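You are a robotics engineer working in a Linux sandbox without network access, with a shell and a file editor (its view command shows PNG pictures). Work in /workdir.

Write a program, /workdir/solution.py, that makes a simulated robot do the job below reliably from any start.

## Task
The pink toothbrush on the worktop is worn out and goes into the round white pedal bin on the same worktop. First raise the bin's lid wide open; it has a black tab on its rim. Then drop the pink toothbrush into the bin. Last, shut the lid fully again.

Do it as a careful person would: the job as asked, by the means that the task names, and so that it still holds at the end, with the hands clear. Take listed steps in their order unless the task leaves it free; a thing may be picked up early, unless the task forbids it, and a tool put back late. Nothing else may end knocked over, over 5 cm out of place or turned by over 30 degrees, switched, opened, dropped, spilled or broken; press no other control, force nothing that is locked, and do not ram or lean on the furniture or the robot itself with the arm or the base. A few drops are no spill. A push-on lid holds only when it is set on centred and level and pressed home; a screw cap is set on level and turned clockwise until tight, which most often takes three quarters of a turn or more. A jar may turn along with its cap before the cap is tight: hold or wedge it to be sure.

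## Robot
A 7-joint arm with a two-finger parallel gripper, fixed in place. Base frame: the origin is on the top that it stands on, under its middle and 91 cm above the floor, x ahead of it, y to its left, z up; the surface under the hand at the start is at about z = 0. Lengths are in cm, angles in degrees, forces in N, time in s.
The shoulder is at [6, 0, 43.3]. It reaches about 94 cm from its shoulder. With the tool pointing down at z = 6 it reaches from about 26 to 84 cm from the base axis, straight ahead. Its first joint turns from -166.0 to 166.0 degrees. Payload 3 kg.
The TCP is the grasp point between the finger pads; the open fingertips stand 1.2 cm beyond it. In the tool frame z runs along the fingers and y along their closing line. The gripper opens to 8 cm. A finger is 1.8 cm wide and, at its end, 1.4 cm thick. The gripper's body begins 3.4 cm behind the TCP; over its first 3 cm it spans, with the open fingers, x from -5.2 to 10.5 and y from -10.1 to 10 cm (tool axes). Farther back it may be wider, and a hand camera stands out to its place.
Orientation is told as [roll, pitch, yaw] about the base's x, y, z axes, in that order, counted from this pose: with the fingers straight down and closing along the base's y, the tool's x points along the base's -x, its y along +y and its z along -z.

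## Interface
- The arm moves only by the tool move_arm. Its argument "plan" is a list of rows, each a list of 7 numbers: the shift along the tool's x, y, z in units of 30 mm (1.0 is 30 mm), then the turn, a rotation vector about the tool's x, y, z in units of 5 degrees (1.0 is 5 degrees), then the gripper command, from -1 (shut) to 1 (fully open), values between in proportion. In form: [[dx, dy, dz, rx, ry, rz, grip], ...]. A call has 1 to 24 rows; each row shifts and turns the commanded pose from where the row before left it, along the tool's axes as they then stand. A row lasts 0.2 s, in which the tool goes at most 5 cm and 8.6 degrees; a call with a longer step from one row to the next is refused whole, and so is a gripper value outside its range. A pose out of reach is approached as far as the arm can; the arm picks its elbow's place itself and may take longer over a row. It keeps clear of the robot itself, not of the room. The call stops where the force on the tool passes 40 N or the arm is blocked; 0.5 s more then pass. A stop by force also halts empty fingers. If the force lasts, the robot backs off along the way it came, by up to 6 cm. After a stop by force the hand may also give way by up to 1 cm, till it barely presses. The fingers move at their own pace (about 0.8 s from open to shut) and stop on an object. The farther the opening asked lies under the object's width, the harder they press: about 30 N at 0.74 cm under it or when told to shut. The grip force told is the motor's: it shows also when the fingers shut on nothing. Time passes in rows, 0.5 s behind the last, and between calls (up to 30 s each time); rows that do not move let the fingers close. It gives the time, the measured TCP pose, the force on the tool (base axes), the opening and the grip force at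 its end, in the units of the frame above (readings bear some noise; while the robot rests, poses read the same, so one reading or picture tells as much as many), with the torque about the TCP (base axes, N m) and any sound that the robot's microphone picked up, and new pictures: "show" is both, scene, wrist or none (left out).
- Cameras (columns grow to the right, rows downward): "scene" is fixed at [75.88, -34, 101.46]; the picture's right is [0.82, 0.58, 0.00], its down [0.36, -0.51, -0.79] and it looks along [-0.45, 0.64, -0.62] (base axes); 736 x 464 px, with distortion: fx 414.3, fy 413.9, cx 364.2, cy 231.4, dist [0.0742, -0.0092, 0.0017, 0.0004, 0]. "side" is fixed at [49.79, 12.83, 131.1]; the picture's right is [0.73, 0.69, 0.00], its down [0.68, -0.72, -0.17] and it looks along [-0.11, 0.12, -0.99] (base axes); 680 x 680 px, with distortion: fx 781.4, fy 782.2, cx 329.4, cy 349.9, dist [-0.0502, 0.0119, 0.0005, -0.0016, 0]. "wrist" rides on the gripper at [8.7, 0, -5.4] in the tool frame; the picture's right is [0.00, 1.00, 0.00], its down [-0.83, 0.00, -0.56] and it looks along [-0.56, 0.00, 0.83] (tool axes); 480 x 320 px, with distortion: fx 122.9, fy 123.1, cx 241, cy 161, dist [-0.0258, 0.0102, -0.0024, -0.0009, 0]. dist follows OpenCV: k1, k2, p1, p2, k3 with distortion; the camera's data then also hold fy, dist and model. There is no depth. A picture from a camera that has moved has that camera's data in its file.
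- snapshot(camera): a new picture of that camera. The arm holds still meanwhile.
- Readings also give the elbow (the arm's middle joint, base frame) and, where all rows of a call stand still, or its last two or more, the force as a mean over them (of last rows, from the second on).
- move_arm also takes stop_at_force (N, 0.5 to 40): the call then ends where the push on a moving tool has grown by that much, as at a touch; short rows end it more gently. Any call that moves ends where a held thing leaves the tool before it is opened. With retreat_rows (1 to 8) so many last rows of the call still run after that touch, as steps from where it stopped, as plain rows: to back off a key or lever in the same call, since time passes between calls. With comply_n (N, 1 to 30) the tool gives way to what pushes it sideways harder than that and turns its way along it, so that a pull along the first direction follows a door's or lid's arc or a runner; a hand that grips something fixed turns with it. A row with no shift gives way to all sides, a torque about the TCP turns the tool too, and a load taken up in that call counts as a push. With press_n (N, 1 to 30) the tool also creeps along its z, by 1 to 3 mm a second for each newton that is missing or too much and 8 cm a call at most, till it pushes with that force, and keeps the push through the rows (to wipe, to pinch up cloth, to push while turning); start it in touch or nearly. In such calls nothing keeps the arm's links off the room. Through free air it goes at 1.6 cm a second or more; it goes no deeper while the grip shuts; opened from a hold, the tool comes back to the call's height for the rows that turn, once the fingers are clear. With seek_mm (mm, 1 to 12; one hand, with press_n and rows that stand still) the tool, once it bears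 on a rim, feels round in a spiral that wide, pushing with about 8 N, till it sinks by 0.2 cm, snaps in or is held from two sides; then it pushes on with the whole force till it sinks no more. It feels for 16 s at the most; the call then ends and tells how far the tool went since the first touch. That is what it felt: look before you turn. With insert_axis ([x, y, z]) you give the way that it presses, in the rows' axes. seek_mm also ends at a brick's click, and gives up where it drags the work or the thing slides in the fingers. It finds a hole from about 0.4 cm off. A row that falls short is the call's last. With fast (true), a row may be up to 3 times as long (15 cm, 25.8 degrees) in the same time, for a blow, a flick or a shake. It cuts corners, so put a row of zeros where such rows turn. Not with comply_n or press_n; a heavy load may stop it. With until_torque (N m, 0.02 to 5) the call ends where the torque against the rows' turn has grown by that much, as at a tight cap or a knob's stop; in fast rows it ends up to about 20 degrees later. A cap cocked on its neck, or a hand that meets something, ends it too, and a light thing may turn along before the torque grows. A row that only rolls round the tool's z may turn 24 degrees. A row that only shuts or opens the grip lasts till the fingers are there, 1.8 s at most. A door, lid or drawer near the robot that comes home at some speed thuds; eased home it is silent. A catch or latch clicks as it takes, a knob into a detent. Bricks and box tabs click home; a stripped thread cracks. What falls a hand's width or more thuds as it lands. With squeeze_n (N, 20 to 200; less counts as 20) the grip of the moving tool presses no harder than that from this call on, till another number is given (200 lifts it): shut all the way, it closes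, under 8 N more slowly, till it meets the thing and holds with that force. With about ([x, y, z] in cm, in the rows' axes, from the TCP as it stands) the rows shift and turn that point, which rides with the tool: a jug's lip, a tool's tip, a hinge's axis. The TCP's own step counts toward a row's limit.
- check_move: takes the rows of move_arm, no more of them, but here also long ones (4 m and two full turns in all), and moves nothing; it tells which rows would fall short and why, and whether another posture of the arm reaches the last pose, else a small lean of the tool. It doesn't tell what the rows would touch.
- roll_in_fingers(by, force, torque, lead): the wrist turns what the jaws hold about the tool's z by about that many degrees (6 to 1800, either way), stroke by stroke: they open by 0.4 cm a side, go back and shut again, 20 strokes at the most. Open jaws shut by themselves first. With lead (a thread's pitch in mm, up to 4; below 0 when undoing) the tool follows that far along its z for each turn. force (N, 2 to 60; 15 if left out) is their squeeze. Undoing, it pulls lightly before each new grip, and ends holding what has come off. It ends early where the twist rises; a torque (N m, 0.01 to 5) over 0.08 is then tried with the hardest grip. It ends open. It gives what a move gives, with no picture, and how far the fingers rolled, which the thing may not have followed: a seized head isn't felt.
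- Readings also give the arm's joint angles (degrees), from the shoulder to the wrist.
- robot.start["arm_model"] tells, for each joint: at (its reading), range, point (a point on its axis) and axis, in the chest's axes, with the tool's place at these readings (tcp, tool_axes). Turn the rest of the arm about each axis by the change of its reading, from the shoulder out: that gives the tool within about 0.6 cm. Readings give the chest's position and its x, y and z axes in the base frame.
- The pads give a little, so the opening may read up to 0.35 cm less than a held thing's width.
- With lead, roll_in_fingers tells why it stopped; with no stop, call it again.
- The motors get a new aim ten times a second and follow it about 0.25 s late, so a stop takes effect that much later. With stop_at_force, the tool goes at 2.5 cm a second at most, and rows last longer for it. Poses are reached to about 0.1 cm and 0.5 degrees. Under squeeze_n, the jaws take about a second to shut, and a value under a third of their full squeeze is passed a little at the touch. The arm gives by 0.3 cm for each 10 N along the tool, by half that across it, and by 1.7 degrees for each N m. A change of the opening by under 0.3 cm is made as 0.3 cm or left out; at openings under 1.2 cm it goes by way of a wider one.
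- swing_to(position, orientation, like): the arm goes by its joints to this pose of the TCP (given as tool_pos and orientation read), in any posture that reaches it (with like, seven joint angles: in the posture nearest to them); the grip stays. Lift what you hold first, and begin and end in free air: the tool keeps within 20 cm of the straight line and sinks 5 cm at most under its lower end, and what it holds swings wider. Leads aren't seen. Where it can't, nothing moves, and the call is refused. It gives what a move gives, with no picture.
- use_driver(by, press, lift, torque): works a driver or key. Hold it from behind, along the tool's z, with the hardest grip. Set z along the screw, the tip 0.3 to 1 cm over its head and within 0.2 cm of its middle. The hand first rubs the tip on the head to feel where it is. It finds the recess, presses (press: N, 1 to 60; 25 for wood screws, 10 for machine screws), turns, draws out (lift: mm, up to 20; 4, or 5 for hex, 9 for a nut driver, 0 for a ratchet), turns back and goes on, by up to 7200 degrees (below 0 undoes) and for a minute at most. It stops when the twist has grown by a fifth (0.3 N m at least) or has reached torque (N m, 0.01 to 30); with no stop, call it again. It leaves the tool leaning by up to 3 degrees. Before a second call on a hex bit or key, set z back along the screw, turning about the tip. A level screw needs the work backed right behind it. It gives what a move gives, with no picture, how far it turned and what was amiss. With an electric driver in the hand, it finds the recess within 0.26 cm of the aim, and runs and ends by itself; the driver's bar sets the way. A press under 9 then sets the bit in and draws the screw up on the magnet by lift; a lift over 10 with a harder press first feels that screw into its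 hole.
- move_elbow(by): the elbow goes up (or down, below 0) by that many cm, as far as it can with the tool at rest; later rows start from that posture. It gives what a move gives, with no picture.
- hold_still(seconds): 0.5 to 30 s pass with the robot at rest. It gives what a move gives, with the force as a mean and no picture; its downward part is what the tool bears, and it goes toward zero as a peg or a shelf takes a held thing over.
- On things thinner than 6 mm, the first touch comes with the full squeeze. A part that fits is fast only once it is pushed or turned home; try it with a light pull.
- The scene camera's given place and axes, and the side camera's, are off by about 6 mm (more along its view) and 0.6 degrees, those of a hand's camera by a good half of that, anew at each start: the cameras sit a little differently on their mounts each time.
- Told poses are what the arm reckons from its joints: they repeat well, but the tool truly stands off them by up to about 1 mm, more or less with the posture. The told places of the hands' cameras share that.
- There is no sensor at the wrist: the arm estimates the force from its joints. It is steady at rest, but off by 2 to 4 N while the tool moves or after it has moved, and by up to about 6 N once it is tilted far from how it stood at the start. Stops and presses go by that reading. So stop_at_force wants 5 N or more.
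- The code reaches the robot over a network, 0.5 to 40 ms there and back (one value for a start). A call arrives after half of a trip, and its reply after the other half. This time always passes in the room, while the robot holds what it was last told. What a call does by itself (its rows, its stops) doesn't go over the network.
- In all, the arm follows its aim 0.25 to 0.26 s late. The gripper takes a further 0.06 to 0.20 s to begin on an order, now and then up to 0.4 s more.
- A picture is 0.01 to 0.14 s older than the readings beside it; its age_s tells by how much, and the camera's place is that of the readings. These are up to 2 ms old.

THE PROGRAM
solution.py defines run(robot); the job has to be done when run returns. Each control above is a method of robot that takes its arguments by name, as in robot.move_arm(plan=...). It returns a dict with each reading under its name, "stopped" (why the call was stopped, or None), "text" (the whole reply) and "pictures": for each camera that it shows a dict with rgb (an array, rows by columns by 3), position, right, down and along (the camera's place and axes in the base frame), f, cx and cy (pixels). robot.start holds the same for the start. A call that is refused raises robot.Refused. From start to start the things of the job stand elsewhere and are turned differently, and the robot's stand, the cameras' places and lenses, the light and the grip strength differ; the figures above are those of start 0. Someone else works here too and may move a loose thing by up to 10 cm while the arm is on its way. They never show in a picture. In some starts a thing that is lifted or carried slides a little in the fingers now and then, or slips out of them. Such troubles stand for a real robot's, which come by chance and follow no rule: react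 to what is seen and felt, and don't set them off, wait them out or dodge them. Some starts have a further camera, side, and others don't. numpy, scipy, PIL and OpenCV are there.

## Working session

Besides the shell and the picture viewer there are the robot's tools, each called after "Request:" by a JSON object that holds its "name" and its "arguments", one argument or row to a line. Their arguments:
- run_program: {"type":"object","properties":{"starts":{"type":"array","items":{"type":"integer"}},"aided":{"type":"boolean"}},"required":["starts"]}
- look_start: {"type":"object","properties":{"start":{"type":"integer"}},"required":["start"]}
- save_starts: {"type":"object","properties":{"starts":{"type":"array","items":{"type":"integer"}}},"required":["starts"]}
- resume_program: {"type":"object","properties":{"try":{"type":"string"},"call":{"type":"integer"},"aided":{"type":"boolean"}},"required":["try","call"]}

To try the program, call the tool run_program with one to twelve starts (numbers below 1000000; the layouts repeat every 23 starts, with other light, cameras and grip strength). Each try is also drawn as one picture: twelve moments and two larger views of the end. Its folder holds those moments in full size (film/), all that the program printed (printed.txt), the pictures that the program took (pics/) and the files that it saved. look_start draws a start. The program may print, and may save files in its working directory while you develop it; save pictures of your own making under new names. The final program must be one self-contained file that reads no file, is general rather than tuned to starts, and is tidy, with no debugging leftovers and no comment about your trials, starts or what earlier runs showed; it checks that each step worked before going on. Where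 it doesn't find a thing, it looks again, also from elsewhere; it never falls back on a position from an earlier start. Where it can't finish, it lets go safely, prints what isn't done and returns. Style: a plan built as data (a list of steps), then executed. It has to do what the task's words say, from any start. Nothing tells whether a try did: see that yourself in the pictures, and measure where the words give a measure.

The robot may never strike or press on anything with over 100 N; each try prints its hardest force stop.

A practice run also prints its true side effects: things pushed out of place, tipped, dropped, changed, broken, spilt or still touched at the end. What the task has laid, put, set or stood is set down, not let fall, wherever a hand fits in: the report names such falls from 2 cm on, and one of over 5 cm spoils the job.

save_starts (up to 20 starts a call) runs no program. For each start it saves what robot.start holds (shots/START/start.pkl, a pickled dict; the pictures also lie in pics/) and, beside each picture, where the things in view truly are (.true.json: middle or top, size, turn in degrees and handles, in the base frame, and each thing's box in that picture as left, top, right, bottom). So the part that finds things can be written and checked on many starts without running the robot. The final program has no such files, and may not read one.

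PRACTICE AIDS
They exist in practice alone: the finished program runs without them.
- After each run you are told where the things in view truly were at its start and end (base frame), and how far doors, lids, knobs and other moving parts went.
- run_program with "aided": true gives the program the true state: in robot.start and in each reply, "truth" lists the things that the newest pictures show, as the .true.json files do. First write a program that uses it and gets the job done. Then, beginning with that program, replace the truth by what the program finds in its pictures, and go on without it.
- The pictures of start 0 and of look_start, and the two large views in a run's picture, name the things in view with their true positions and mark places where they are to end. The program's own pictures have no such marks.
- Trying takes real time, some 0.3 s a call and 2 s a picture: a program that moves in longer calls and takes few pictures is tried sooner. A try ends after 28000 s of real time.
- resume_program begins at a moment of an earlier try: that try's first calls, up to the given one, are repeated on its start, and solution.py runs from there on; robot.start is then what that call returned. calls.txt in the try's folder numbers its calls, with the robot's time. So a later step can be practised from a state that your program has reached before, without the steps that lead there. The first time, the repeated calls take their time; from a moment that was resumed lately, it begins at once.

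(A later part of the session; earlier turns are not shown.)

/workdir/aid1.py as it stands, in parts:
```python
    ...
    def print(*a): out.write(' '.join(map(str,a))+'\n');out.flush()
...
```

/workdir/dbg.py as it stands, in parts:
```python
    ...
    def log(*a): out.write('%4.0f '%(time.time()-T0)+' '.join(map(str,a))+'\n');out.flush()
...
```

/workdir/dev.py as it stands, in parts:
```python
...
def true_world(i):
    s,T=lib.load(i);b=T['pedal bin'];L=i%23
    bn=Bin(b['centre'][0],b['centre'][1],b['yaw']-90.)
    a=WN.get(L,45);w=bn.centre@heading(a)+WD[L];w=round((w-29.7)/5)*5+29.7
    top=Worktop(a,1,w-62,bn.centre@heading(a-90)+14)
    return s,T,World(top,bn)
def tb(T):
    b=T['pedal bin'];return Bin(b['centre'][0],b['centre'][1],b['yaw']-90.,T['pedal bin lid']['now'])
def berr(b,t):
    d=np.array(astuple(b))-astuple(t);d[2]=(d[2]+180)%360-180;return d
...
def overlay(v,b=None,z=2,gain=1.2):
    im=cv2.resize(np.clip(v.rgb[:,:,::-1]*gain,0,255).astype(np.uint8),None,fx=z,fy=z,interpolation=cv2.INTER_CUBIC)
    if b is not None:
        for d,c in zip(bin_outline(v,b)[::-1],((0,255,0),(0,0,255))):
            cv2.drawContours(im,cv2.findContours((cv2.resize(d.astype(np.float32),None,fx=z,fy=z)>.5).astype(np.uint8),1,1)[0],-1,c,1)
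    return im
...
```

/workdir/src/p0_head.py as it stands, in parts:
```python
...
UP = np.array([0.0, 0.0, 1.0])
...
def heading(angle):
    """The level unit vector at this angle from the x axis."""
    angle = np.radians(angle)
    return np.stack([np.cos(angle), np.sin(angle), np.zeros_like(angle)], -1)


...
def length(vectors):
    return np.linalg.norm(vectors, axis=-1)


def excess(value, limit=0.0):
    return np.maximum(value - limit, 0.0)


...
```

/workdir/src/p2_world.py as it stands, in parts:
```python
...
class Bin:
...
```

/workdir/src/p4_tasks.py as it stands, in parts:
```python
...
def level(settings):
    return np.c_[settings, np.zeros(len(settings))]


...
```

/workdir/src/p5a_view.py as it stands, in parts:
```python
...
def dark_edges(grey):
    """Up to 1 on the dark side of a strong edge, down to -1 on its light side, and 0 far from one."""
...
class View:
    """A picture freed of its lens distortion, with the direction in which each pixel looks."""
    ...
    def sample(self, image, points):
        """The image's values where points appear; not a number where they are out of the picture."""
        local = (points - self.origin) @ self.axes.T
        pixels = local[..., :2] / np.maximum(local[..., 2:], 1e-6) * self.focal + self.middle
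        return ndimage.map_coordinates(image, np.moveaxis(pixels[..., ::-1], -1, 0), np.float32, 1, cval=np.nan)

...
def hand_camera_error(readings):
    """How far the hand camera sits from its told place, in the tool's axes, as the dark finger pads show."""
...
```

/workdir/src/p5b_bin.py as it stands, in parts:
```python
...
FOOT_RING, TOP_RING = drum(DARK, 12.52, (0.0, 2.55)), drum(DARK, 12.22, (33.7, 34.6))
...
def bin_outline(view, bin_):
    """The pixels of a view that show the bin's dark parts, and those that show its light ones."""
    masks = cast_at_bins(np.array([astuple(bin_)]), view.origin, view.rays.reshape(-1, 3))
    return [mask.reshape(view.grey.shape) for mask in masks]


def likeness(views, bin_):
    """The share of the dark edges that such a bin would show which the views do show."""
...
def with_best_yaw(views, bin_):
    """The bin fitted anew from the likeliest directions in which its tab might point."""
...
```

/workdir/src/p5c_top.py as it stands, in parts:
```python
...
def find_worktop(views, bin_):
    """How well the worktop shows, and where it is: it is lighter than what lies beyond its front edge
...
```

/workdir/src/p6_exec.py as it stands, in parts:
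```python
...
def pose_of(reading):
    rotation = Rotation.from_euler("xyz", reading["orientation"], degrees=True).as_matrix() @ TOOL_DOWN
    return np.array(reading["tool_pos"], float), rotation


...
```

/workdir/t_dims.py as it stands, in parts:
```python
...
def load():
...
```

Request:
{"name": "run_program", "arguments": {
  "starts": [230,231,232,233,234,235,236,237,238,239,240,241]
}}

```text
start 230: the program ran to its end; ended at 173 s after 97 calls; force stops 0; side effects: none; picture: runs/023_start230/film.png
truly, at the start (base frame, cm): pedal bin lid middle [49.7, 28.1, 36.3], turned to -0.0 degrees (shut 0.0, open 94.0); toothbrush middle [27.3, 9.9, 0.8], turned -78.0 degrees; pedal bin middle [49.8, 28.1, 17.3], turned -85.0 degrees
truly, at the end (base frame, cm): pedal bin lid middle [49.9, 28.0, 36.3], turned to -0.0 degrees (shut 0.0, open 94.0); pedal bin middle [50.0, 28.0, 17.3], turned -84.0 degrees
truly, parts that move: pedal bin lid turns from 0 (shut) to 94 (open) degrees: -0 at the start, -0 to 89.8 on the way, -0 at the end; soap dispenser pump slides from 0 (shut) to 13 (open) mm: -0 at the start, -0 to -0 on the way, -0 at the end; pedal turns from 0 (shut) to 6 (open) degrees: -0 at the start, -0 to -0 on the way, -0 at the end; second sink unit drawer slides from 0 (shut) to 475 (open) mm: 0 at the start, 0 to 0 on the way, 0 at the end; third sink unit drawer slides from 0 (shut) to 475 (open) mm: 0 at the start, 0 to 0 on the way, 0 at the end
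Done: the toothbrush is in the bin and the lid is shut.

start 231: the program ran to its end; ended at 194 s after 103 calls; force stops 0; side effects: none; picture: runs/023_start231/film.png
truly, at the start (base frame, cm): pedal bin lid middle [58.4, -16.3, 36.3], turned to -0.0 degrees (shut 0.0, open 94.0); toothbrush middle [33.2, -2.0, 0.8], turned 76.0 degrees; pedal bin middle [58.4, -16.4, 17.3], turned -161.0 degrees
truly, at the end (base frame, cm): pedal bin lid middle [58.4, -16.3, 36.3], turned to -0.0 degrees (shut 0.0, open 94.0); pedal bin middle [58.4, -16.4, 17.3], turned -161.0 degrees
truly, parts that move: pedal bin lid turns from 0 (shut) to 94 (open) degrees: -0 at the start, -0 to 90.6 on the way, -0 at the end; soap dispenser pump slides from 0 (shut) to 13 (open) mm: -0 at the start, -0 to -0 on the way, -0 at the end; pedal turns from 0 (shut) to 6 (open) degrees: -0 at the start, -0 to -0 on the way, -0 at the end
Done: the toothbrush is in the bin and the lid is shut.

start 232: the program ran to its end; ended at 210 s after 120 calls; force stops 0; side effects: none; picture: runs/023_start232/film.png
truly, at the start (base frame, cm): pedal bin lid middle [33.7, -48.8, 36.3], turned to -0.0 degrees (shut 0.0, open 94.0); toothbrush middle [11.6, -19.1, 0.8], turned 168.0 degrees; pedal bin middle [33.6, -48.9, 17.3], turned 135.0 degrees
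truly, at the end (base frame, cm): pedal bin lid middle [33.7, -48.8, 36.3], turned to -0.0 degrees (shut 0.0, open 94.0); pedal bin middle [33.6, -48.9, 17.3], turned 135.0 degrees
truly, parts that move: pedal bin lid turns from 0 (shut) to 94 (open) degrees: -0 at the start, -0 to 90.3 on the way, -0 at the end; soap dispenser pump slides from 0 (shut) to 13 (open) mm: -0 at the start, -0 to -0 on the way, -0 at the end; pedal turns from 0 (shut) to 6 (open) degrees: -0 at the start, -0 to -0 on the way, -0 at the end
drop the toothbrush into the bin: the toothbrush lies otherwise than it did
Done: the toothbrush is in the bin and the lid is shut.

start 233: the program ran to its end; ended at 220 s after 136 calls; force stops 0; side effects: none; picture: runs/023_start233/film.png
truly, at the start (base frame, cm): pedal bin lid middle [53.0, -19.2, 36.3], turned to -0.0 degrees (shut 0.0, open 94.0); toothbrush middle [16.6, -16.1, 0.8], turned 163.0 degrees; pedal bin middle [53.1, -19.2, 17.3], turned -64.0 degrees
truly, at the end (base frame, cm): pedal bin lid middle [52.4, -20.0, 36.3], turned to -0.0 degrees (shut 0.0, open 94.0); pedal bin middle [52.5, -20.0, 17.3], turned -61.0 degrees
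truly, parts that move: pedal bin lid turns from 0 (shut) to 94 (open) degrees: -0 at the start, -0 to 88.7 on the way, -0 at the end; pedal turns from 0 (shut) to 6 (open) degrees: -0 at the start, -0 to -0 on the way, -0 at the end; soap dispenser pump slides from 0 (shut) to 13 (open) mm: -0 at the start, -0 to -0 on the way, -0 at the end
drop the toothbrush into the bin: a move was stopped (stopped in row 8: the held thing left the tool; the commanded pose is now the measured one)
drop the toothbrush into the bin: a move was stopped (stopped in row 11: the held thing left the tool; the commanded pose is now the measured one)
Done: the toothbrush is in the bin and the lid is shut.

start 234: the program ran to its end; ended at 176 s after 90 calls; force stops 0; side effects: none; picture: runs/023_start234/film.png
truly, at the start (base frame, cm): pedal bin lid middle [47.3, -17.5, 36.3], turned to -0.0 degrees (shut 0.0, open 94.0); toothbrush middle [4.7, -26.0, 0.8], turned 73.0 degrees; pedal bin middle [47.4, -17.4, 17.3], turned -46.0 degrees
truly, at the end (base frame, cm): pedal bin lid middle [47.3, -17.5, 36.3], turned to -0.0 degrees (shut 0.0, open 94.0); pedal bin middle [47.4, -17.4, 17.3], turned -46.0 degrees
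truly, parts that move: pedal bin lid turns from 0 (shut) to 94 (open) degrees: -0 at the start, -0 to 91 on the way, -0 at the end; pedal turns from 0 (shut) to 6 (open) degrees: -0 at the start, -0 to -0 on the way, -0 at the end; soap dispenser pump slides from 0 (shut) to 13 (open) mm: -0 at the start, -0 to -0 on the way, -0 at the end
Done: the toothbrush is in the bin and the lid is shut.

start 235: the program ran to its end; ended at 188 s after 102 calls; force stops 0; side effects: none; picture: runs/023_start235/film.png
truly, at the start (base frame, cm): pedal bin lid middle [39.4, -18.9, 36.3], turned to -0.0 degrees (shut 0.0, open 94.0); toothbrush middle [1.6, -26.4, 0.8], turned 29.0 degrees; pedal bin middle [39.3, -18.8, 17.3], turned 67.0 degrees
truly, at the end (base frame, cm): pedal bin lid middle [39.4, -18.9, 36.3], turned to -0.0 degrees (shut 0.0, open 94.0); pedal bin middle [39.3, -18.8, 17.3], turned 67.0 degrees
truly, parts that move: pedal bin lid turns from 0 (shut) to 94 (open) degrees: -0 at the start, -0 to 90.2 on the way, -0 at the end; pedal turns from 0 (shut) to 6 (open) degrees: -0 at the start, -0 to -0 on the way, -0 at the end; soap dispenser pump slides from 0 (shut) to 13 (open) mm: -0 at the start, -0 to -0 on the way, -0 at the end; top sink unit drawer slides from 0 (shut) to 475 (open) mm: 0 at the start, 0 to 0 on the way, 0 at the end
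Done: the toothbrush is in the bin and the lid is shut.

start 236: the program ran to its end; ended at 54 s after 7 calls; force stops 0; side effects: none; picture: runs/023_start236/film.png
truly, at the start (base frame, cm): pedal bin lid middle [42.0, 19.7, 36.3], turned to -0.0 degrees (shut 0.0, open 94.0); toothbrush middle [13.0, -21.6, 0.8], turned -15.0 degrees; pedal bin middle [42.1, 19.7, 17.3], turned -88.0 degrees
truly, at the end (base frame, cm): pedal bin lid middle [42.0, 19.7, 36.3], turned to -0.0 degrees (shut 0.0, open 94.0); toothbrush middle [13.0, -21.6, 0.8], turned -15.0 degrees; pedal bin middle [42.1, 19.7, 17.3], turned -88.0 degrees
truly, parts that move: pedal bin lid turns from 0 (shut) to 94 (open) degrees: -0 at the start, -0 to -0 on the way, -0 at the end
find the bin and the worktop: the bin is not to be seen
find the bin and the worktop: the bin is not to be seen
find the bin and the worktop: the bin is not to be seen
find the bin and the worktop: the bin is not to be seen
Not done: find the bin and the worktop; survey the worktop; raise the lid wide open; drop the toothbrush into the bin; shut the lid; take the hand clear

start 237: the program ran to its end; ended at 172 s after 90 calls; force stops 0; side effects: none; picture: runs/023_start237/film.png
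truly, at the start (base frame, cm): pedal bin lid middle [17.0, -46.1, 36.3], turned to -0.0 degrees (shut 0.0, open 94.0); toothbrush middle [4.3, -25.9, 0.8], turned -178.0 degrees; pedal bin middle [17.1, -46.1, 17.3], turned -67.0 degrees
truly, at the end (base frame, cm): pedal bin lid middle [17.0, -46.1, 36.3], turned to -0.0 degrees (shut 0.0, open 94.0); pedal bin middle [17.1, -46.1, 17.3], turned -67.0 degrees
truly, parts that move: pedal bin lid turns from 0 (shut) to 94 (open) degrees: -0 at the start, -0 to 90.5 on the way, -0 at the end; pedal turns from 0 (shut) to 6 (open) degrees: -0 at the start, -0 to -0 on the way, -0 at the end; soap dispenser pump slides from 0 (shut) to 13 (open) mm: -0 at the start, -0 to -0 on the way, -0 at the end
Done: the toothbrush is in the bin and the lid is shut.

start 238: the program ran to its end; ended at 201 s after 113 calls; force stops 0; side effects: none; picture: runs/023_start238/film.png
truly, at the start (base frame, cm): pedal bin lid middle [36.8, -47.7, 36.3], turned to -0.0 degrees (shut 0.0, open 94.0); toothbrush middle [10.3, -18.4, 0.8], turned 98.0 degrees; pedal bin middle [36.8, -47.6, 17.3], turned -25.0 degrees
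truly, at the end (base frame, cm): pedal bin lid middle [33.9, -47.3, 36.3], turned to -0.0 degrees (shut 0.0, open 94.0); pedal bin middle [34.0, -47.2, 17.3], turned -21.0 degrees
truly, parts that move: pedal bin lid turns from 0 (shut) to 94 (open) degrees: -0 at the start, -0 to 86 on the way, -0 at the end; pedal turns from 0 (shut) to 6 (open) degrees: -0 at the start, -0 to -0 on the way, -0 at the end; soap dispenser pump slides from 0 (shut) to 13 (open) mm: -0 at the start, -0 to -0 on the way, -0 at the end; second sink unit drawer slides from 0 (shut) to 475 (open) mm: 0 at the start, 0 to 0 on the way, 0 at the end; third sink unit drawer slides from 0 (shut) to 475 (open) mm: 0 at the start, 0 to 0 on the way, 0 at the end
drop the toothbrush into the bin: the toothbrush lies otherwise than it did
Done: the toothbrush is in the bin and the lid is shut.

start 239: the program ran to its end; ended at 177 s after 97 calls; force stops 0; side effects: none; picture: runs/023_start239/film.png
truly, at the start (base frame, cm): pedal bin lid middle [58.5, -16.7, 36.3], turned to -0.0 degrees (shut 0.0, open 94.0); toothbrush middle [20.9, -35.7, 0.8], turned -82.0 degrees; pedal bin middle [58.6, -16.6, 17.3], turned -61.0 degrees
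truly, at the end (base frame, cm): pedal bin lid middle [57.9, -18.0, 36.3], turned to -0.0 degrees (shut 0.0, open 94.0); pedal bin middle [58.0, -18.0, 17.3], turned -57.0 degrees
truly, parts that move: pedal bin lid turns from 0 (shut) to 94 (open) degrees: -0 at the start, -0 to 88.2 on the way, -0 at the end; pedal turns from 0 (shut) to 6 (open) degrees: -0 at the start, -0 to -0 on the way, -0 at the end; top sink unit drawer slides from 0 (shut) to 475 (open) mm: 0 at the start, 0 to 0 on the way, 0 at the end; soap dispenser pump slides from 0 (shut) to 13 (open) mm: -0 at the start, -0 to -0 on the way, -0 at the end; second sink unit drawer slides from 0 (shut) to 475 (open) mm: 0 at the start, 0 to 0 on the way, 0 at the end
Done: the toothbrush is in the bin and the lid is shut.

start 240: the program ran to its end; ended at 185 s after 96 calls; force stops 0; side effects: none; picture: runs/023_start240/film.png
truly, at the start (base frame, cm): pedal bin lid middle [32.3, 37.9, 36.3], turned to -0.0 degrees (shut 0.0, open 94.0); toothbrush middle [24.6, -8.6, 0.8], turned -151.0 degrees; pedal bin middle [32.3, 37.8, 17.3], turned -156.0 degrees
truly, at the end (base frame, cm): pedal bin lid middle [32.4, 37.7, 36.3], turned to -0.0 degrees (shut 0.0, open 94.0); pedal bin middle [32.4, 37.6, 17.3], turned -156.0 degrees
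truly, parts that move: pedal bin lid turns from 0 (shut) to 94 (open) degrees: -0 at the start, -0 to 89.5 on the way, -0 at the end; pedal turns from 0 (shut) to 6 (open) degrees: -0 at the start, -0 to -0 on the way, -0 at the end; top sink unit drawer slides from 0 (shut) to 475 (open) mm: 0 at the start, 0 to 0 on the way, 0 at the end; second sink unit drawer slides from 0 (shut) to 475 (open) mm: 0 at the start, 0 to 0 on the way, 0 at the end; soap dispenser pump slides from 0 (shut) to 13 (open) mm: -0 at the start, -0 to -0 on the way, -0 at the end
Done: the toothbrush is in the bin and the lid is shut.

start 241: the program ran to its end; ended at 172 s after 88 calls; force stops 0; side effects: none; picture: runs/023_start241/film.png
truly, at the start (base frame, cm): pedal bin lid middle [47.0, -24.9, 36.3], turned to -0.0 degrees (shut 0.0, open 94.0); toothbrush middle [7.6, -32.8, 0.8], turned 141.0 degrees; pedal bin middle [47.0, -25.0, 17.3], turned -154.0 degrees
truly, at the end (base frame, cm): pedal bin lid middle [47.0, -24.9, 36.3], turned to -0.0 degrees (shut 0.0, open 94.0); pedal bin middle [47.0, -25.0, 17.3], turned -154.0 degrees
truly, parts that move: pedal bin lid turns from 0 (shut) to 94 (open) degrees: -0 at the start, -0 to 89.8 on the way, -0 at the end; pedal turns from 0 (shut) to 6 (open) degrees: -0 at the start, -0 to -0 on the way, -0 at the end; soap dispenser pump slides from 0 (shut) to 13 (open) mm: -0 at the start, -0 to -0 on the way, -0 at the end; top sink unit drawer slides from 0 (shut) to 475 (open) mm: 0 at the start, 0 to 0 on the way, 0 at the end; second sink unit drawer slides from 0 (shut) to 475 (open) mm: 0 at the start, 0 to 0 on the way, 0 at the end
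Done: the toothbrush is in the bin and the lid is shut.
```

```bash
cd /workdir; cat runs/023_start236/out.txt; ls runs/023_start236/pics
```

```text
   8 find_bin None
   8 PRINT find the bin and the worktop: the bin is not to be seen
  27 find_bin None
  27 PRINT find the bin and the worktop: the bin is not to be seen
  92 find_bin None
  92 PRINT find the bin and the worktop: the bin is not to be seen
 180 find_bin None
 180 PRINT find the bin and the worktop: the bin is not to be seen
 182      #7 [] [-0.2, -0.6, 0.0] w 7.99 [48.42, 4.25, 75.89] t 54.3
 182 PRINT Not done: find the bin and the worktop; survey the worktop; raise the lid wide open; drop the toothbrush into the bin; shut the lid; take the hand clear
 182 clock 54.3
000_scene.json
000_scene.png
000_side.json
000_side.png
000_wrist.json
000_wrist.png
003_wrist.json
003_wrist.png
006_wrist.json
006_wrist.png
009_wrist.json
009_wrist.png
```

Request:
{"name": "save_starts", "arguments": {
  "starts": [236]
}}

```text
shots/236: start.pkl, pics/000_scene.true.json, pics/000_wrist.true.json, pics/000_side.true.json
```

```bash
cd /workdir; python - <<'E'
import cv2,numpy as np
P='runs/023_start236/pics/'
ims=[cv2.resize(cv2.imread(P+n+'.png'),(600,400)) for n in ('000_scene','000_side','000_wrist','003_wrist','006_wrist','009_wrist')]
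cv2.imwrite('/tmp/v.png',np.vstack([np.hstack(ims[:3]),np.hstack(ims[3:])]))
E
```

```text
(no output)
```

View /tmp/v.png

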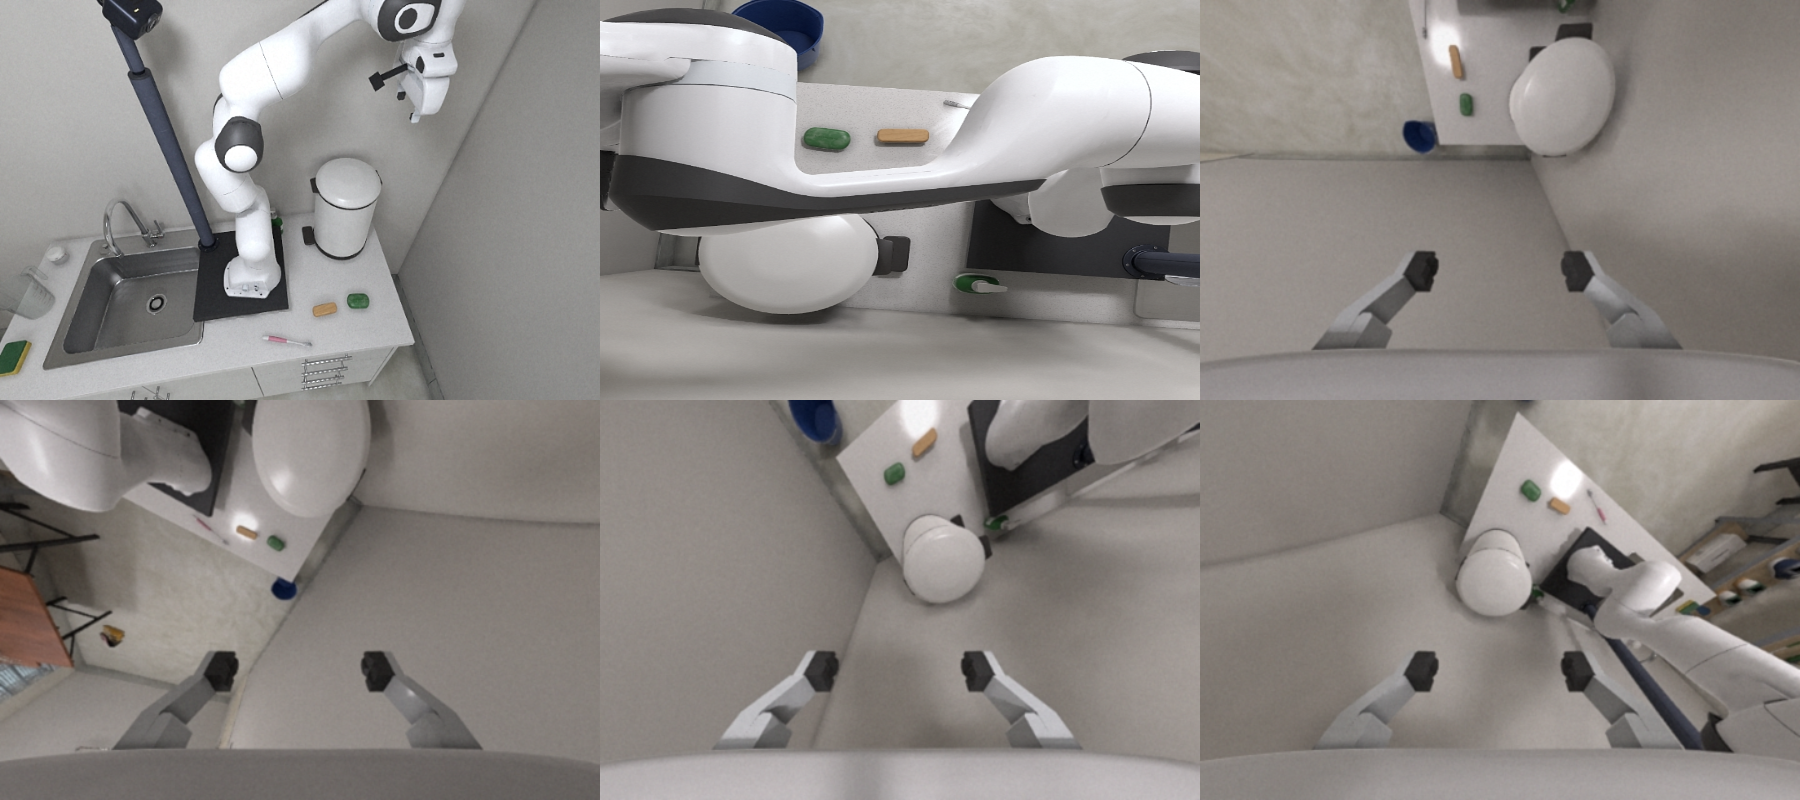

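```bash
cd /workdir; cat > t_fb.py <<'E'
from dev import *
def views_of(s):
    e=hand_camera_error([s]);return {c:View(s['pictures'][c],s,pose_of(s)[1]@e if c=='wrist' else 0.) for c in s['pictures']}
if __name__=='__main__':
    s,T=lib.load(int(sys.argv[1]));V=views_of(s);t=tb(T);print(t)
    centres = level(np.mgrid[-85:86, -85:86].reshape(2, -1).T)
    centres = centres[(length(centres) > 25) & (length(centres) < 85)]
    tot=0;near=length(centres-t.centre)<2.5
    def top(support):
        support=support.copy();o=[]
        for _ in range(6):
            c=centres[support.argmax()];o.append((int(c[0]),int(c[1]),round(float(support.max()),3)));support[length(centres-c)<6]=0
        return o
    for n,view in V.items():
        lines = cv2.morphologyEx(np.log(view.grey + 8), cv2.MORPH_BLACKHAT, np.ones((9, 9)))
        lines = cv2.dilate(np.clip(lines - 0.1, 0, 0.4) * view.free, np.ones((3, 3)))
        facing = np.degrees(np.arctan2(*(view.origin - centres).T[1::-1]))
        arc = heading(facing[:, None] + np.linspace(-70, 70, 15))
        rings = [np.nan_to_num(view.sample(lines, centres[:, None] + ring.radius * arc + np.mean(ring.z) * UP)).mean(1) for ring in (FOOT_RING, TOP_RING)]
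        su=np.sqrt((rings[0] + 0.02) * (rings[1] + 0.02));tot=tot+su
        print(n,view.origin,'at truth %.3f'%su[near].max(),rings[0][near].max(),rings[1][near].max(),top(su),'like %.2f'%likeness([view],t))
    print('tot %.3f'%tot[near].max(),top(tot))
    vs=list(V.values());print(likeness(vs,t));b=with_best_yaw(vs,Bin(*centres[near][tot[near].argmax()][:2],0.));print(b,likeness(vs,b))
    cv2.imwrite('/tmp/v.png',np.hstack([cv2.resize(overlay(v,t),(700,560)) for v in vs]))
E
python t_fb.py 236
```

```text
Bin(x=42.1, y=19.7, yaw=-178.0, lid=-0.0)
scene [ 13.9 -58.2 118. ] at truth 0.405 0.38375065 0.3856693 [(44, 20, 0.405), (39, 1, 0.162), (53, 46, 0.161), (-36, 10, 0.148), (33, -33, 0.138), (-35, 48, 0.133)] like -0.36
wrist [40.1  4.4 80.8] at truth 0.084 0.05101664 0.08407927 [(38, -21, 0.11), (36, 23, 0.089), (32, 28, 0.087), (42, 19, 0.084), (32, -24, 0.083), (25, 28, 0.083)] like 0.54
side [ 27.6  15.9 138.3] at truth 0.110 0.08526437 0.12357161 [(41, 20, 0.11), (26, 28, 0.093), (12, 38, 0.09), (17, 20, 0.087), (18, 34, 0.087), (31, 4, 0.085)] like -0.37
tot 0.456 [(44, 20, 0.456), (25, 28, 0.231), (39, 1, 0.22), (34, -17, 0.208), (28, -24, 0.206), (36, 24, 0.204)]
-0.1928302
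Bin(x=np.float64(44.32890522687842), y=np.float64(20.031728053067027), yaw=np.float64(180.15019965175958), lid=0.0) 0.20873162
```

Request:
{"name": "save_starts", "arguments": {
  "starts": [1000,1001,1002,1003,1004,1005,1006,1007,1008,1009,1010,1011,1012,1013,1014,1015,1016,1017,1018,1019]
}}

```text
shots/1000: start.pkl, pics/000_scene.true.json, pics/000_wrist.true.json, pics/000_side.true.json
shots/1001: start.pkl, pics/000_scene.true.json, pics/000_wrist.true.json, pics/000_side.true.json
shots/1002: start.pkl, pics/000_scene.true.json, pics/000_wrist.true.json, pics/000_side.true.json
shots/1003: start.pkl, pics/000_scene.true.json, pics/000_wrist.true.json, pics/000_side.true.json
shots/1004: start.pkl, pics/000_scene.true.json, pics/000_wrist.true.json, pics/000_side.true.json
shots/1005: start.pkl, pics/000_scene.true.json, pics/000_wrist.true.json, pics/000_side.true.json
shots/1006: start.pkl, pics/000_scene.true.json, pics/000_wrist.true.json, pics/000_side.true.json
shots/1007: start.pkl, pics/000_scene.true.json, pics/000_wrist.true.json, pics/000_side.true.json
shots/1008: start.pkl, pics/000_scene.true.json, pics/000_wrist.true.json, pics/000_side.true.json
shots/1009: start.pkl, pics/000_scene.true.json, pics/000_wrist.true.json, pics/000_side.true.json
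shots/1010: start.pkl, pics/000_scene.true.json, pics/000_wrist.true.json, pics/000_side.true.json
shots/1011: start.pkl, pics/000_scene.true.json, pics/000_wrist.true.json, pics/000_side.true.json
shots/1012: start.pkl, pics/000_scene.true.json, pics/000_wrist.true.json, pics/000_side.true.json
shots/1013: start.pkl, pics/000_scene.true.json, pics/000_wrist.true.json, pics/000_side.true.json
shots/1014: start.pkl, pics/000_scene.true.json, pics/000_wrist.true.json, pics/000_side.true.json
shots/1015: start.pkl, pics/000_scene.true.json, pics/000_wrist.true.json, pics/000_side.true.json
shots/1016: start.pkl, pics/000_scene.true.json, pics/000_wrist.true.json, pics/000_side.true.json
shots/1017: start.pkl, pics/000_scene.true.json, pics/000_wrist.true.json, pics/000_side.true.json
shots/1018: start.pkl, pics/000_scene.true.json, pics/000_wrist.true.json, pics/000_side.true.json
shots/1019: start.pkl, pics/000_scene.true.json, pics/000_wrist.true.json, pics/000_side.true.json
```

Request:
{"name": "save_starts", "arguments": {
  "starts": [1020,1021,1022,1023,1024,1025,1026,1027,1028,1029,1030,1031,1032,1033,1034,1035,1036,1037,1038,1039]
}}

```text
shots/1020: start.pkl, pics/000_scene.true.json, pics/000_wrist.true.json, pics/000_side.true.json
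shots/1021: start.pkl, pics/000_scene.true.json, pics/000_wrist.true.json, pics/000_side.true.json
shots/1022: start.pkl, pics/000_scene.true.json, pics/000_wrist.true.json, pics/000_side.true.json
shots/1023: start.pkl, pics/000_scene.true.json, pics/000_wrist.true.json, pics/000_side.true.json
shots/1024: start.pkl, pics/000_scene.true.json, pics/000_wrist.true.json, pics/000_side.true.json
shots/1025: start.pkl, pics/000_scene.true.json, pics/000_wrist.true.json, pics/000_side.true.json
shots/1026: start.pkl, pics/000_scene.true.json, pics/000_wrist.true.json, pics/000_side.true.json
shots/1027: start.pkl, pics/000_scene.true.json, pics/000_wrist.true.json, pics/000_side.true.json
shots/1028: start.pkl, pics/000_scene.true.json, pics/000_wrist.true.json, pics/000_side.true.json
shots/1029: start.pkl, pics/000_scene.true.json, pics/000_wrist.true.json, pics/000_side.true.json
shots/1030: start.pkl, pics/000_scene.true.json, pics/000_wrist.true.json, pics/000_side.true.json
shots/1031: start.pkl, pics/000_scene.true.json, pics/000_wrist.true.json, pics/000_side.true.json
shots/1032: start.pkl, pics/000_scene.true.json, pics/000_wrist.true.json, pics/000_side.true.json
shots/1033: start.pkl, pics/000_scene.true.json, pics/000_wrist.true.json, pics/000_side.true.json
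shots/1034: start.pkl, pics/000_scene.true.json, pics/000_wrist.true.json, pics/000_side.true.json
shots/1035: start.pkl, pics/000_scene.true.json, pics/000_wrist.true.json, pics/000_side.true.json
shots/1036: start.pkl, pics/000_scene.true.json, pics/000_wrist.true.json, pics/000_side.true.json
shots/1037: start.pkl, pics/000_scene.true.json, pics/000_wrist.true.json, pics/000_side.true.json
shots/1038: start.pkl, pics/000_scene.true.json, pics/000_wrist.true.json, pics/000_side.true.json
shots/1039: start.pkl, pics/000_scene.true.json, pics/000_wrist.true.json, pics/000_side.true.json
```

Request:
{"name": "save_starts", "arguments": {
  "starts": [1040,1041,1042,1043,1044,1045,1046,1047,1048,1049,1050,1051,1052,1053,1054,1055,1056,1057,1058,1059]
}}

```text
shots/1040: start.pkl, pics/000_scene.true.json, pics/000_wrist.true.json, pics/000_side.true.json
shots/1041: start.pkl, pics/000_scene.true.json, pics/000_wrist.true.json, pics/000_side.true.json
shots/1042: start.pkl, pics/000_scene.true.json, pics/000_wrist.true.json, pics/000_side.true.json
shots/1043: start.pkl, pics/000_scene.true.json, pics/000_wrist.true.json, pics/000_side.true.json
shots/1044: start.pkl, pics/000_scene.true.json, pics/000_wrist.true.json, pics/000_side.true.json
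shots/1045: start.pkl, pics/000_scene.true.json, pics/000_wrist.true.json, pics/000_side.true.json
shots/1046: start.pkl, pics/000_scene.true.json, pics/000_wrist.true.json, pics/000_side.true.json
shots/1047: start.pkl, pics/000_scene.true.json, pics/000_wrist.true.json, pics/000_side.true.json
shots/1048: start.pkl, pics/000_scene.true.json, pics/000_wrist.true.json, pics/000_side.true.json
shots/1049: start.pkl, pics/000_scene.true.json, pics/000_wrist.true.json, pics/000_side.true.json
shots/1050: start.pkl, pics/000_scene.true.json, pics/000_wrist.true.json, pics/000_side.true.json
shots/1051: start.pkl, pics/000_scene.true.json, pics/000_wrist.true.json, pics/000_side.true.json
shots/1052: start.pkl, pics/000_scene.true.json, pics/000_wrist.true.json, pics/000_side.true.json
shots/1053: start.pkl, pics/000_scene.true.json, pics/000_wrist.true.json, pics/000_side.true.json
shots/1054: start.pkl, pics/000_scene.true.json, pics/000_wrist.true.json, pics/000_side.true.json
shots/1055: start.pkl, pics/000_scene.true.json, pics/000_wrist.true.json, pics/000_side.true.json
shots/1056: start.pkl, pics/000_scene.true.json, pics/000_wrist.true.json, pics/000_side.true.json
shots/1057: start.pkl, pics/000_scene.true.json, pics/000_wrist.true.json, pics/000_side.true.json
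shots/1058: start.pkl, pics/000_scene.true.json, pics/000_wrist.true.json, pics/000_side.true.json
shots/1059: start.pkl, pics/000_scene.true.json, pics/000_wrist.true.json, pics/000_side.true.json
```

Request:
{"name": "save_starts", "arguments": {
  "starts": [1060,1061,1062,1063,1064,1065,1066,1067,1068,1069,1070,1071,1072,1073,1074,1075,1076,1077,1078,1079]
}}

```text
shots/1060: start.pkl, pics/000_scene.true.json, pics/000_wrist.true.json, pics/000_side.true.json
shots/1061: start.pkl, pics/000_scene.true.json, pics/000_wrist.true.json, pics/000_side.true.json
shots/1062: start.pkl, pics/000_scene.true.json, pics/000_wrist.true.json, pics/000_side.true.json
shots/1063: start.pkl, pics/000_scene.true.json, pics/000_wrist.true.json, pics/000_side.true.json
shots/1064: start.pkl, pics/000_scene.true.json, pics/000_wrist.true.json, pics/000_side.true.json
shots/1065: start.pkl, pics/000_scene.true.json, pics/000_wrist.true.json, pics/000_side.true.json
shots/1066: start.pkl, pics/000_scene.true.json, pics/000_wrist.true.json, pics/000_side.true.json
shots/1067: start.pkl, pics/000_scene.true.json, pics/000_wrist.true.json, pics/000_side.true.json
shots/1068: start.pkl, pics/000_scene.true.json, pics/000_wrist.true.json, pics/000_side.true.json
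shots/1069: start.pkl, pics/000_scene.true.json, pics/000_wrist.true.json, pics/000_side.true.json
shots/1070: start.pkl, pics/000_scene.true.json, pics/000_wrist.true.json, pics/000_side.true.json
shots/1071: start.pkl, pics/000_scene.true.json, pics/000_wrist.true.json, pics/000_side.true.json
shots/1072: start.pkl, pics/000_scene.true.json, pics/000_wrist.true.json, pics/000_side.true.json
shots/1073: start.pkl, pics/000_scene.true.json, pics/000_wrist.true.json, pics/000_side.true.json
shots/1074: start.pkl, pics/000_scene.true.json, pics/000_wrist.true.json, pics/000_side.true.json
shots/1075: start.pkl, pics/000_scene.true.json, pics/000_wrist.true.json, pics/000_side.true.json
shots/1076: start.pkl, pics/000_scene.true.json, pics/000_wrist.true.json, pics/000_side.true.json
shots/1077: start.pkl, pics/000_scene.true.json, pics/000_wrist.true.json, pics/000_side.true.json
shots/1078: start.pkl, pics/000_scene.true.json, pics/000_wrist.true.json, pics/000_side.true.json
shots/1079: start.pkl, pics/000_scene.true.json, pics/000_wrist.true.json, pics/000_side.true.json
```

Request:
{"name": "save_starts", "arguments": {
  "starts": [1080,1081,1082,1083,1084,1085,1086,1087,1088,1089,1090,1091,1092,1093,1094,1095,1096,1097,1098,1099]
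}}

```text
shots/1080: start.pkl, pics/000_scene.true.json, pics/000_wrist.true.json, pics/000_side.true.json
shots/1081: start.pkl, pics/000_scene.true.json, pics/000_wrist.true.json, pics/000_side.true.json
shots/1082: start.pkl, pics/000_scene.true.json, pics/000_wrist.true.json, pics/000_side.true.json
shots/1083: start.pkl, pics/000_scene.true.json, pics/000_wrist.true.json, pics/000_side.true.json
shots/1084: start.pkl, pics/000_scene.true.json, pics/000_wrist.true.json, pics/000_side.true.json
shots/1085: start.pkl, pics/000_scene.true.json, pics/000_wrist.true.json, pics/000_side.true.json
shots/1086: start.pkl, pics/000_scene.true.json, pics/000_wrist.true.json, pics/000_side.true.json
shots/1087: start.pkl, pics/000_scene.true.json, pics/000_wrist.true.json, pics/000_side.true.json
shots/1088: start.pkl, pics/000_scene.true.json, pics/000_wrist.true.json, pics/000_side.true.json
shots/1089: start.pkl, pics/000_scene.true.json, pics/000_wrist.true.json, pics/000_side.true.json
shots/1090: start.pkl, pics/000_scene.true.json, pics/000_wrist.true.json, pics/000_side.true.json
shots/1091: start.pkl, pics/000_scene.true.json, pics/000_wrist.true.json, pics/000_side.true.json
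shots/1092: start.pkl, pics/000_scene.true.json, pics/000_wrist.true.json, pics/000_side.true.json
shots/1093: start.pkl, pics/000_scene.true.json, pics/000_wrist.true.json, pics/000_side.true.json
shots/1094: start.pkl, pics/000_scene.true.json, pics/000_wrist.true.json, pics/000_side.true.json
shots/1095: start.pkl, pics/000_scene.true.json, pics/000_wrist.true.json, pics/000_side.true.json
shots/1096: start.pkl, pics/000_scene.true.json, pics/000_wrist.true.json, pics/000_side.true.json
shots/1097: start.pkl, pics/000_scene.true.json, pics/000_wrist.true.json, pics/000_side.true.json
shots/1098: start.pkl, pics/000_scene.true.json, pics/000_wrist.true.json, pics/000_side.true.json
shots/1099: start.pkl, pics/000_scene.true.json, pics/000_wrist.true.json, pics/000_side.true.json
```

Request:
{"name": "save_starts", "arguments": {
  "starts": [1100,1101,1102,1103,1104,1105,1106,1107,1108,1109,1110,1111,1112,1113,1114,1115,1116,1117,1118,1119]
}}

```text
shots/1100: start.pkl, pics/000_scene.true.json, pics/000_wrist.true.json, pics/000_side.true.json
shots/1101: start.pkl, pics/000_scene.true.json, pics/000_wrist.true.json, pics/000_side.true.json
shots/1102: start.pkl, pics/000_scene.true.json, pics/000_wrist.true.json, pics/000_side.true.json
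shots/1103: start.pkl, pics/000_scene.true.json, pics/000_wrist.true.json, pics/000_side.true.json
shots/1104: start.pkl, pics/000_scene.true.json, pics/000_wrist.true.json, pics/000_side.true.json
shots/1105: start.pkl, pics/000_scene.true.json, pics/000_wrist.true.json, pics/000_side.true.json
shots/1106: start.pkl, pics/000_scene.true.json, pics/000_wrist.true.json, pics/000_side.true.json
shots/1107: start.pkl, pics/000_scene.true.json, pics/000_wrist.true.json, pics/000_side.true.json
shots/1108: start.pkl, pics/000_scene.true.json, pics/000_wrist.true.json, pics/000_side.true.json
shots/1109: start.pkl, pics/000_scene.true.json, pics/000_wrist.true.json, pics/000_side.true.json
shots/1110: start.pkl, pics/000_scene.true.json, pics/000_wrist.true.json, pics/000_side.true.json
shots/1111: start.pkl, pics/000_scene.true.json, pics/000_wrist.true.json, pics/000_side.true.json
shots/1112: start.pkl, pics/000_scene.true.json, pics/000_wrist.true.json, pics/000_side.true.json
shots/1113: start.pkl, pics/000_scene.true.json, pics/000_wrist.true.json, pics/000_side.true.json
shots/1114: start.pkl, pics/000_scene.true.json, pics/000_wrist.true.json, pics/000_side.true.json
shots/1115: start.pkl, pics/000_scene.true.json, pics/000_wrist.true.json, pics/000_side.true.json
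shots/1116: start.pkl, pics/000_scene.true.json, pics/000_wrist.true.json, pics/000_side.true.json
shots/1117: start.pkl, pics/000_scene.true.json, pics/000_wrist.true.json, pics/000_side.true.json
shots/1118: start.pkl, pics/000_scene.true.json, pics/000_wrist.true.json, pics/000_side.true.json
shots/1119: start.pkl, pics/000_scene.true.json, pics/000_wrist.true.json, pics/000_side.true.json
```

```bash
cd /workdir; cat > t_fb2.py <<'E'
from t_fb import *
ids=sorted(int(p.split('/')[1]) for p in glob.glob('shots/*'))[int(sys.argv[1])::2]
R={}
for n,i in enumerate(ids):
    s,T=lib.load(i);V=views_of(s);t=tb(T)
    if n%3==2: V.pop('side',None)
    views=list(V.values())
    centres = level(np.mgrid[-85:86, -85:86].reshape(2, -1).T)
    centres = centres[(length(centres) > 25) & (length(centres) < 85)]
    support=0
    for view in views:
        lines = cv2.morphologyEx(np.log(view.grey + 8), cv2.MORPH_BLACKHAT, np.ones((9, 9)))
        lines = cv2.dilate(np.clip(lines - 0.1, 0, 0.4) * view.free, np.ones((3, 3)))
        facing = np.degrees(np.arctan2(*(view.origin - centres).T[1::-1]))
        arc = heading(facing[:, None] + np.linspace(-70, 70, 15))
        rings = [np.nan_to_num(view.sample(lines, centres[:, None] + ring.radius * arc + np.mean(ring.z) * UP)).mean(1) for ring in (FOOT_RING, TOP_RING)]
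        support=support+np.sqrt((rings[0] + 0.02) * (rings[1] + 0.02))
    C=[]
    for _ in range(2):
        c=centres[support.argmax()];su=support.max();support[length(centres-c)<6]=0
        b=with_best_yaw(views,Bin(*c[:2],0.));fe=[]
        for view in views:
            edges = dark_edges(np.where(bin_outline(view, b)[0], 50, 160).astype(np.float32));edges = excess(edges) * view.free
            fe.append(((edges*view.edges).sum(),(edges**2).sum()))
        C.append((su,berr(b,t),np.array(fe),b))
    best=min(C,key=lambda c:length(c[1][:2]))
    cl,top=find_worktop(views,best[3]);tw=true_world(i)[2].top
    R[i]=([c[:3] for c in C],cl,np.array(astuple(top))-astuple(tw),list(V))
    pickle.dump(R,open(f'/tmp/fb{sys.argv[1]}.pkl','wb'))
E
(python t_fb2.py 0 > /tmp/a.txt 2>&1 & python t_fb2.py 1 > /tmp/b.txt 2>&1; wait); cat /tmp/a.txt /tmp/b.txt
```

```text
Still running in the background as job /tmp/bash_jobs.1000/612ed2156e0d (pid 7996).
```

```bash
cd /workdir; cat /tmp/a.txt /tmp/b.txt; python - <<'E'
import pickle,numpy as np
np.set_printoptions(precision=2,suppress=True,linewidth=200)
R={};[R.update(pickle.load(open(f'/tmp/fb{k}.pkl','rb'))) for k in (0,1)]
print(len(R))
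M={'joint':lambda fe:fe[:,0].sum()/(fe[:,1].sum()+20),'clip':lambda fe:np.maximum(fe[:,0],0).sum()/(fe[:,1].sum()+20),'max':lambda fe:(fe[:,0]/(fe[:,1]+20)).max(),'max100':lambda fe:(fe[:,0]/(fe[:,1]+100)).max()}
for n,f in M.items():
    t=sorted((round(float(f(c[2])),2),i) for i,r in R.items() for c in r[0] if np.hypot(*c[1][:2])<4)
    w=sorted((round(float(f(c[2])),2),i) for i,r in R.items() for c in r[0] if np.hypot(*c[1][:2])>=4)
    print(n,'true low',t[:6],'false high',w[-6:])
print('first wrong',[i for i,r in R.items() if np.hypot(*r[0][0][1][:2])>4])
print('err',sorted((round(float(np.hypot(*r[0][0][1][:2])),1),i) for i,r in R.items())[-8:])
print('yaw',sorted((round(abs(float(r[0][0][1][2])),1),i) for i,r in R.items())[-8:])
print('clear',sorted((round(r[1]),i) for i,r in R.items())[:8])
for k in range(4): print(k,sorted((round(abs(float((r[2][k]+180)%360-180)),1),i) for i,r in R.items())[-6:])
print([i for i,r in R.items() if i>=1000 and False])
print('support ratio',sorted((round(float(r[0][0][0]/r[0][1][0]),2),i) for i,r in R.items())[:8])
E
```

```text
221
joint true low [(0.04, 1065), (0.06, 51), (0.08, 32), (0.16, 0), (0.19, 1027), (0.19, 1079)] false high [(0.19, 1081), (0.2, 33), (0.21, 44), (0.21, 89), (0.26, 51), (0.26, 1033)]
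clip true low [(0.05, 1065), (0.13, 51), (0.16, 0), (0.17, 32), (0.22, 20), (0.22, 1027)] false high [(0.2, 1030), (0.21, 44), (0.21, 89), (0.26, 1033), (0.28, 17), (0.3, 51)]
max true low [(0.06, 1065), (0.34, 68), (0.38, 51), (0.43, 0), (0.44, 97), (0.47, 1055)] false high [(0.42, 17), (0.46, 83), (0.52, 84), (0.54, 80), (0.65, 51), (0.81, 1033)]
max100 true low [(0.05, 1065), (0.32, 51), (0.32, 68), (0.35, 0), (0.4, 97), (0.44, 1055)] false high [(0.35, 17), (0.37, 83), (0.39, 84), (0.4, 80), (0.58, 51), (0.68, 1033)]
first wrong [51]
err [(2.6, 73), (2.6, 97), (2.7, 1055), (2.8, 41), (3.0, 1004), (3.0, 1065), (3.9, 98), (4.3, 51)]
yaw [(5.6, 1013), (5.8, 78), (6.2, 1094), (9.2, 56), (10.3, 1055), (116.2, 97), (121.4, 73), (129.7, 60)]
clear [(24, 1060), (32, 47), (32, 1066), (34, 1089), (36, 94), (37, 77), (41, 1083), (42, 95)]
0 [(2.0, 32), (2.0, 1081), (2.5, 1004), (2.8, 1066), (4.0, 1089), (6.5, 1060)]
1 [(0.0, 1114), (0.0, 1115), (0.0, 1116), (0.0, 1117), (0.0, 1118), (0.0, 1119)]
2 [(1.6, 1101), (1.7, 34), (1.7, 1081), (2.1, 94), (2.2, 1079), (2.3, 1060)]
3 [(12.1, 1116), (12.2, 1076), (12.3, 87), (12.3, 1073), (12.5, 1001), (14.3, 18)]
[]
support ratio [(1.29, 1065), (1.33, 1094), (1.35, 64), (1.35, 1027), (1.43, 98), (1.45, 1007), (1.5, 1111), (1.51, 1101)]
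```

```bash
cd /workdir; python - <<'E'
import pickle,numpy as np
np.set_printoptions(precision=2,suppress=True,linewidth=200)
R={};[R.update(pickle.load(open(f'/tmp/fb{k}.pkl','rb'))) for k in (0,1)]
j=lambda fe:fe[:,0].sum()/(fe[:,1].sum()+20)
for i,r in sorted(R.items(),key=lambda x:j(x[1][0][0][2]))[:16]:
    c=r[0][0];d=r[0][1];print(i,i%23,'%.2f'%j(c[2]),'su %.2f %.2f'%(c[0],d[0]),c[1][:3],c[2][:,0]/(c[2][:,1]+20),c[2][:,1].round(),'second %.2f'%j(d[2]),d[1][:2],'clear %.0f'%r[1])
print(sorted((round(float(r[0][0][0]),2),len(r[3])) for r in R.values())[:10],sorted((round(float(r[0][1][0]),2),len(r[3])) for r in R.values())[-10:])
E
python t_fb.py 1065
```

```text
32 9 0.08 su 0.58 0.29 [-1.45 -1.05  1.02] [ 0.73 -0.19 -0.11] [ 668.  276. 1927.] second -0.01 [22.82 12.55] clear 90
1079 21 0.19 su 0.69 0.30 [-0.23 -2.05  0.51] [ 0.79 -0.2  -0.16] [1010.  333. 1393.] second 0.07 [ -9.85 -17.76] clear 96
1027 15 0.19 su 0.40 0.30 [ 1.1  -1.13 -1.71] [ 0.64 -0.1  -0.02] [ 837.  296. 1364.] second 0.12 [-6.33 -2.32] clear 183
1068 10 0.22 su 0.43 0.26 [-2.11  1.16  2.2 ] [ 0.59 -0.5  -0.03] [1033.  182. 1000.] second 0.06 [ 21.4  -18.75] clear 204
78 9 0.25 su 0.63 0.32 [-0.62  0.93  5.83] [0.32 0.61 0.17] [ 675.  209. 1834.] second 0.07 [-3.93  3.19] clear 187
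62 16 0.25 su 0.49 0.26 [1.02 0.91 0.01] [ 0.73 -0.59 -0.13] [1559.  224. 1457.] second 0.13 [-101.41   30.07] clear 154
67 21 0.26 su 0.70 0.23 [-0.69  1.47  0.24] [ 0.78 -0.54 -0.2 ] [1377.  120. 1367.] second 0.11 [-11.39 -37.97] clear 183
51 5 0.26 su 0.50 0.27 [ 4.2   0.73 -2.16] [ 0.65 -0.22 -0.03] [631. 137. 643.] second 0.06 [-2.9   1.77] clear 100
1116 12 0.26 su 0.88 0.31 [-0.55  0.07  2.8 ] [ 0.76  0.62 -0.18] [ 903.  307. 1337.] second 0.01 [ -3.34 -13.31] clear 182
1055 20 0.26 su 0.46 0.29 [ 1.88  1.93 10.26] [0.47 0.04 0.1 ] [1266.  453. 1056.] second 0.12 [-24.95  10.13] clear 67
93 1 0.27 su 0.61 0.29 [-0.3  -0.89 -3.77] [ 0.63  0.42 -0.  ] [1182.  221. 1759.] second -0.04 [-10.57  -4.8 ] clear 97
97 5 0.29 su 0.51 0.29 [  2.57   0.56 116.21] [ 0.44 -0.09  0.24] [ 722.  145. 1005.] second 0.03 [-3.43 12.22] clear 128
14 14 0.30 su 0.60 0.30 [ 0.1   2.01 -0.95] [ 0.67 -0.16 -0.1 ] [1134.  181.  856.] second 0.04 [-4.93 25.95] clear 170
18 18 0.30 su 0.45 0.22 [-0.86 -0.2   0.25] [-0.18  0.24  0.6 ] [ 924.  226. 1465.] second 0.03 [-16.54 -23.84] clear 171
25 2 0.30 su 0.66 0.29 [-1.27  0.78 -4.95] [0.48 0.18 0.19] [ 939.  119. 1497.] second 0.16 [ 4.2  99.74] clear 106
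1 1 0.30 su 0.57 0.32 [-1.96 -1.39 -1.26] [ 0.78  0.03 -0.09] [1346.  228. 1526.] second -0.01 [-10.77  22.91] clear 71
[(0.31, 2), (0.37, 2), (0.4, 3), (0.41, 2), (0.41, 2), (0.42, 2), (0.42, 3), (0.42, 3), (0.42, 3), (0.42, 3)] [(0.35, 3), (0.36, 3), (0.36, 3), (0.36, 3), (0.36, 3), (0.36, 3), (0.37, 3), (0.38, 3), (0.38, 3), (0.4, 3)]
Bin(x=17.1, y=-46.1, yaw=-157.0, lid=-0.0)
scene [-67.2 -80.6 123.7] at truth 0.269 0.22375755 0.2768951 [(20, -44, 0.319), (19, 54, 0.15), (4, 44, 0.124), (13, 53, 0.121), (25, 78, 0.111), (18, -36, 0.111)] like -0.25
wrist [-11.3 -42.4  78.5] at truth 0.288 0.32961413 0.21667437 [(17, -46, 0.288), (-1, -63, 0.18), (10, -42, 0.166), (4, -39, 0.158), (15, -52, 0.155), (-11, -56, 0.152)] like 0.73
side [ 25.3 -18.1 130.4] at truth 0.195 0.29778767 0.11908398 [(17, -46, 0.195), (15, -36, 0.082), (41, -40, 0.078), (19, -55, 0.076), (30, -29, 0.075), (8, -35, 0.073)] like 0.51
tot 0.525 [(17, -46, 0.525), (5, -38, 0.279), (10, -42, 0.279), (-4, -60, 0.267), (17, -52, 0.263), (3, -61, 0.24)]
0.20030577
Bin(x=np.float64(17.278897516361923), y=np.float64(-46.14633605621397), yaw=np.float64(202.48748140578854), lid=0.0) 0.23828956
```

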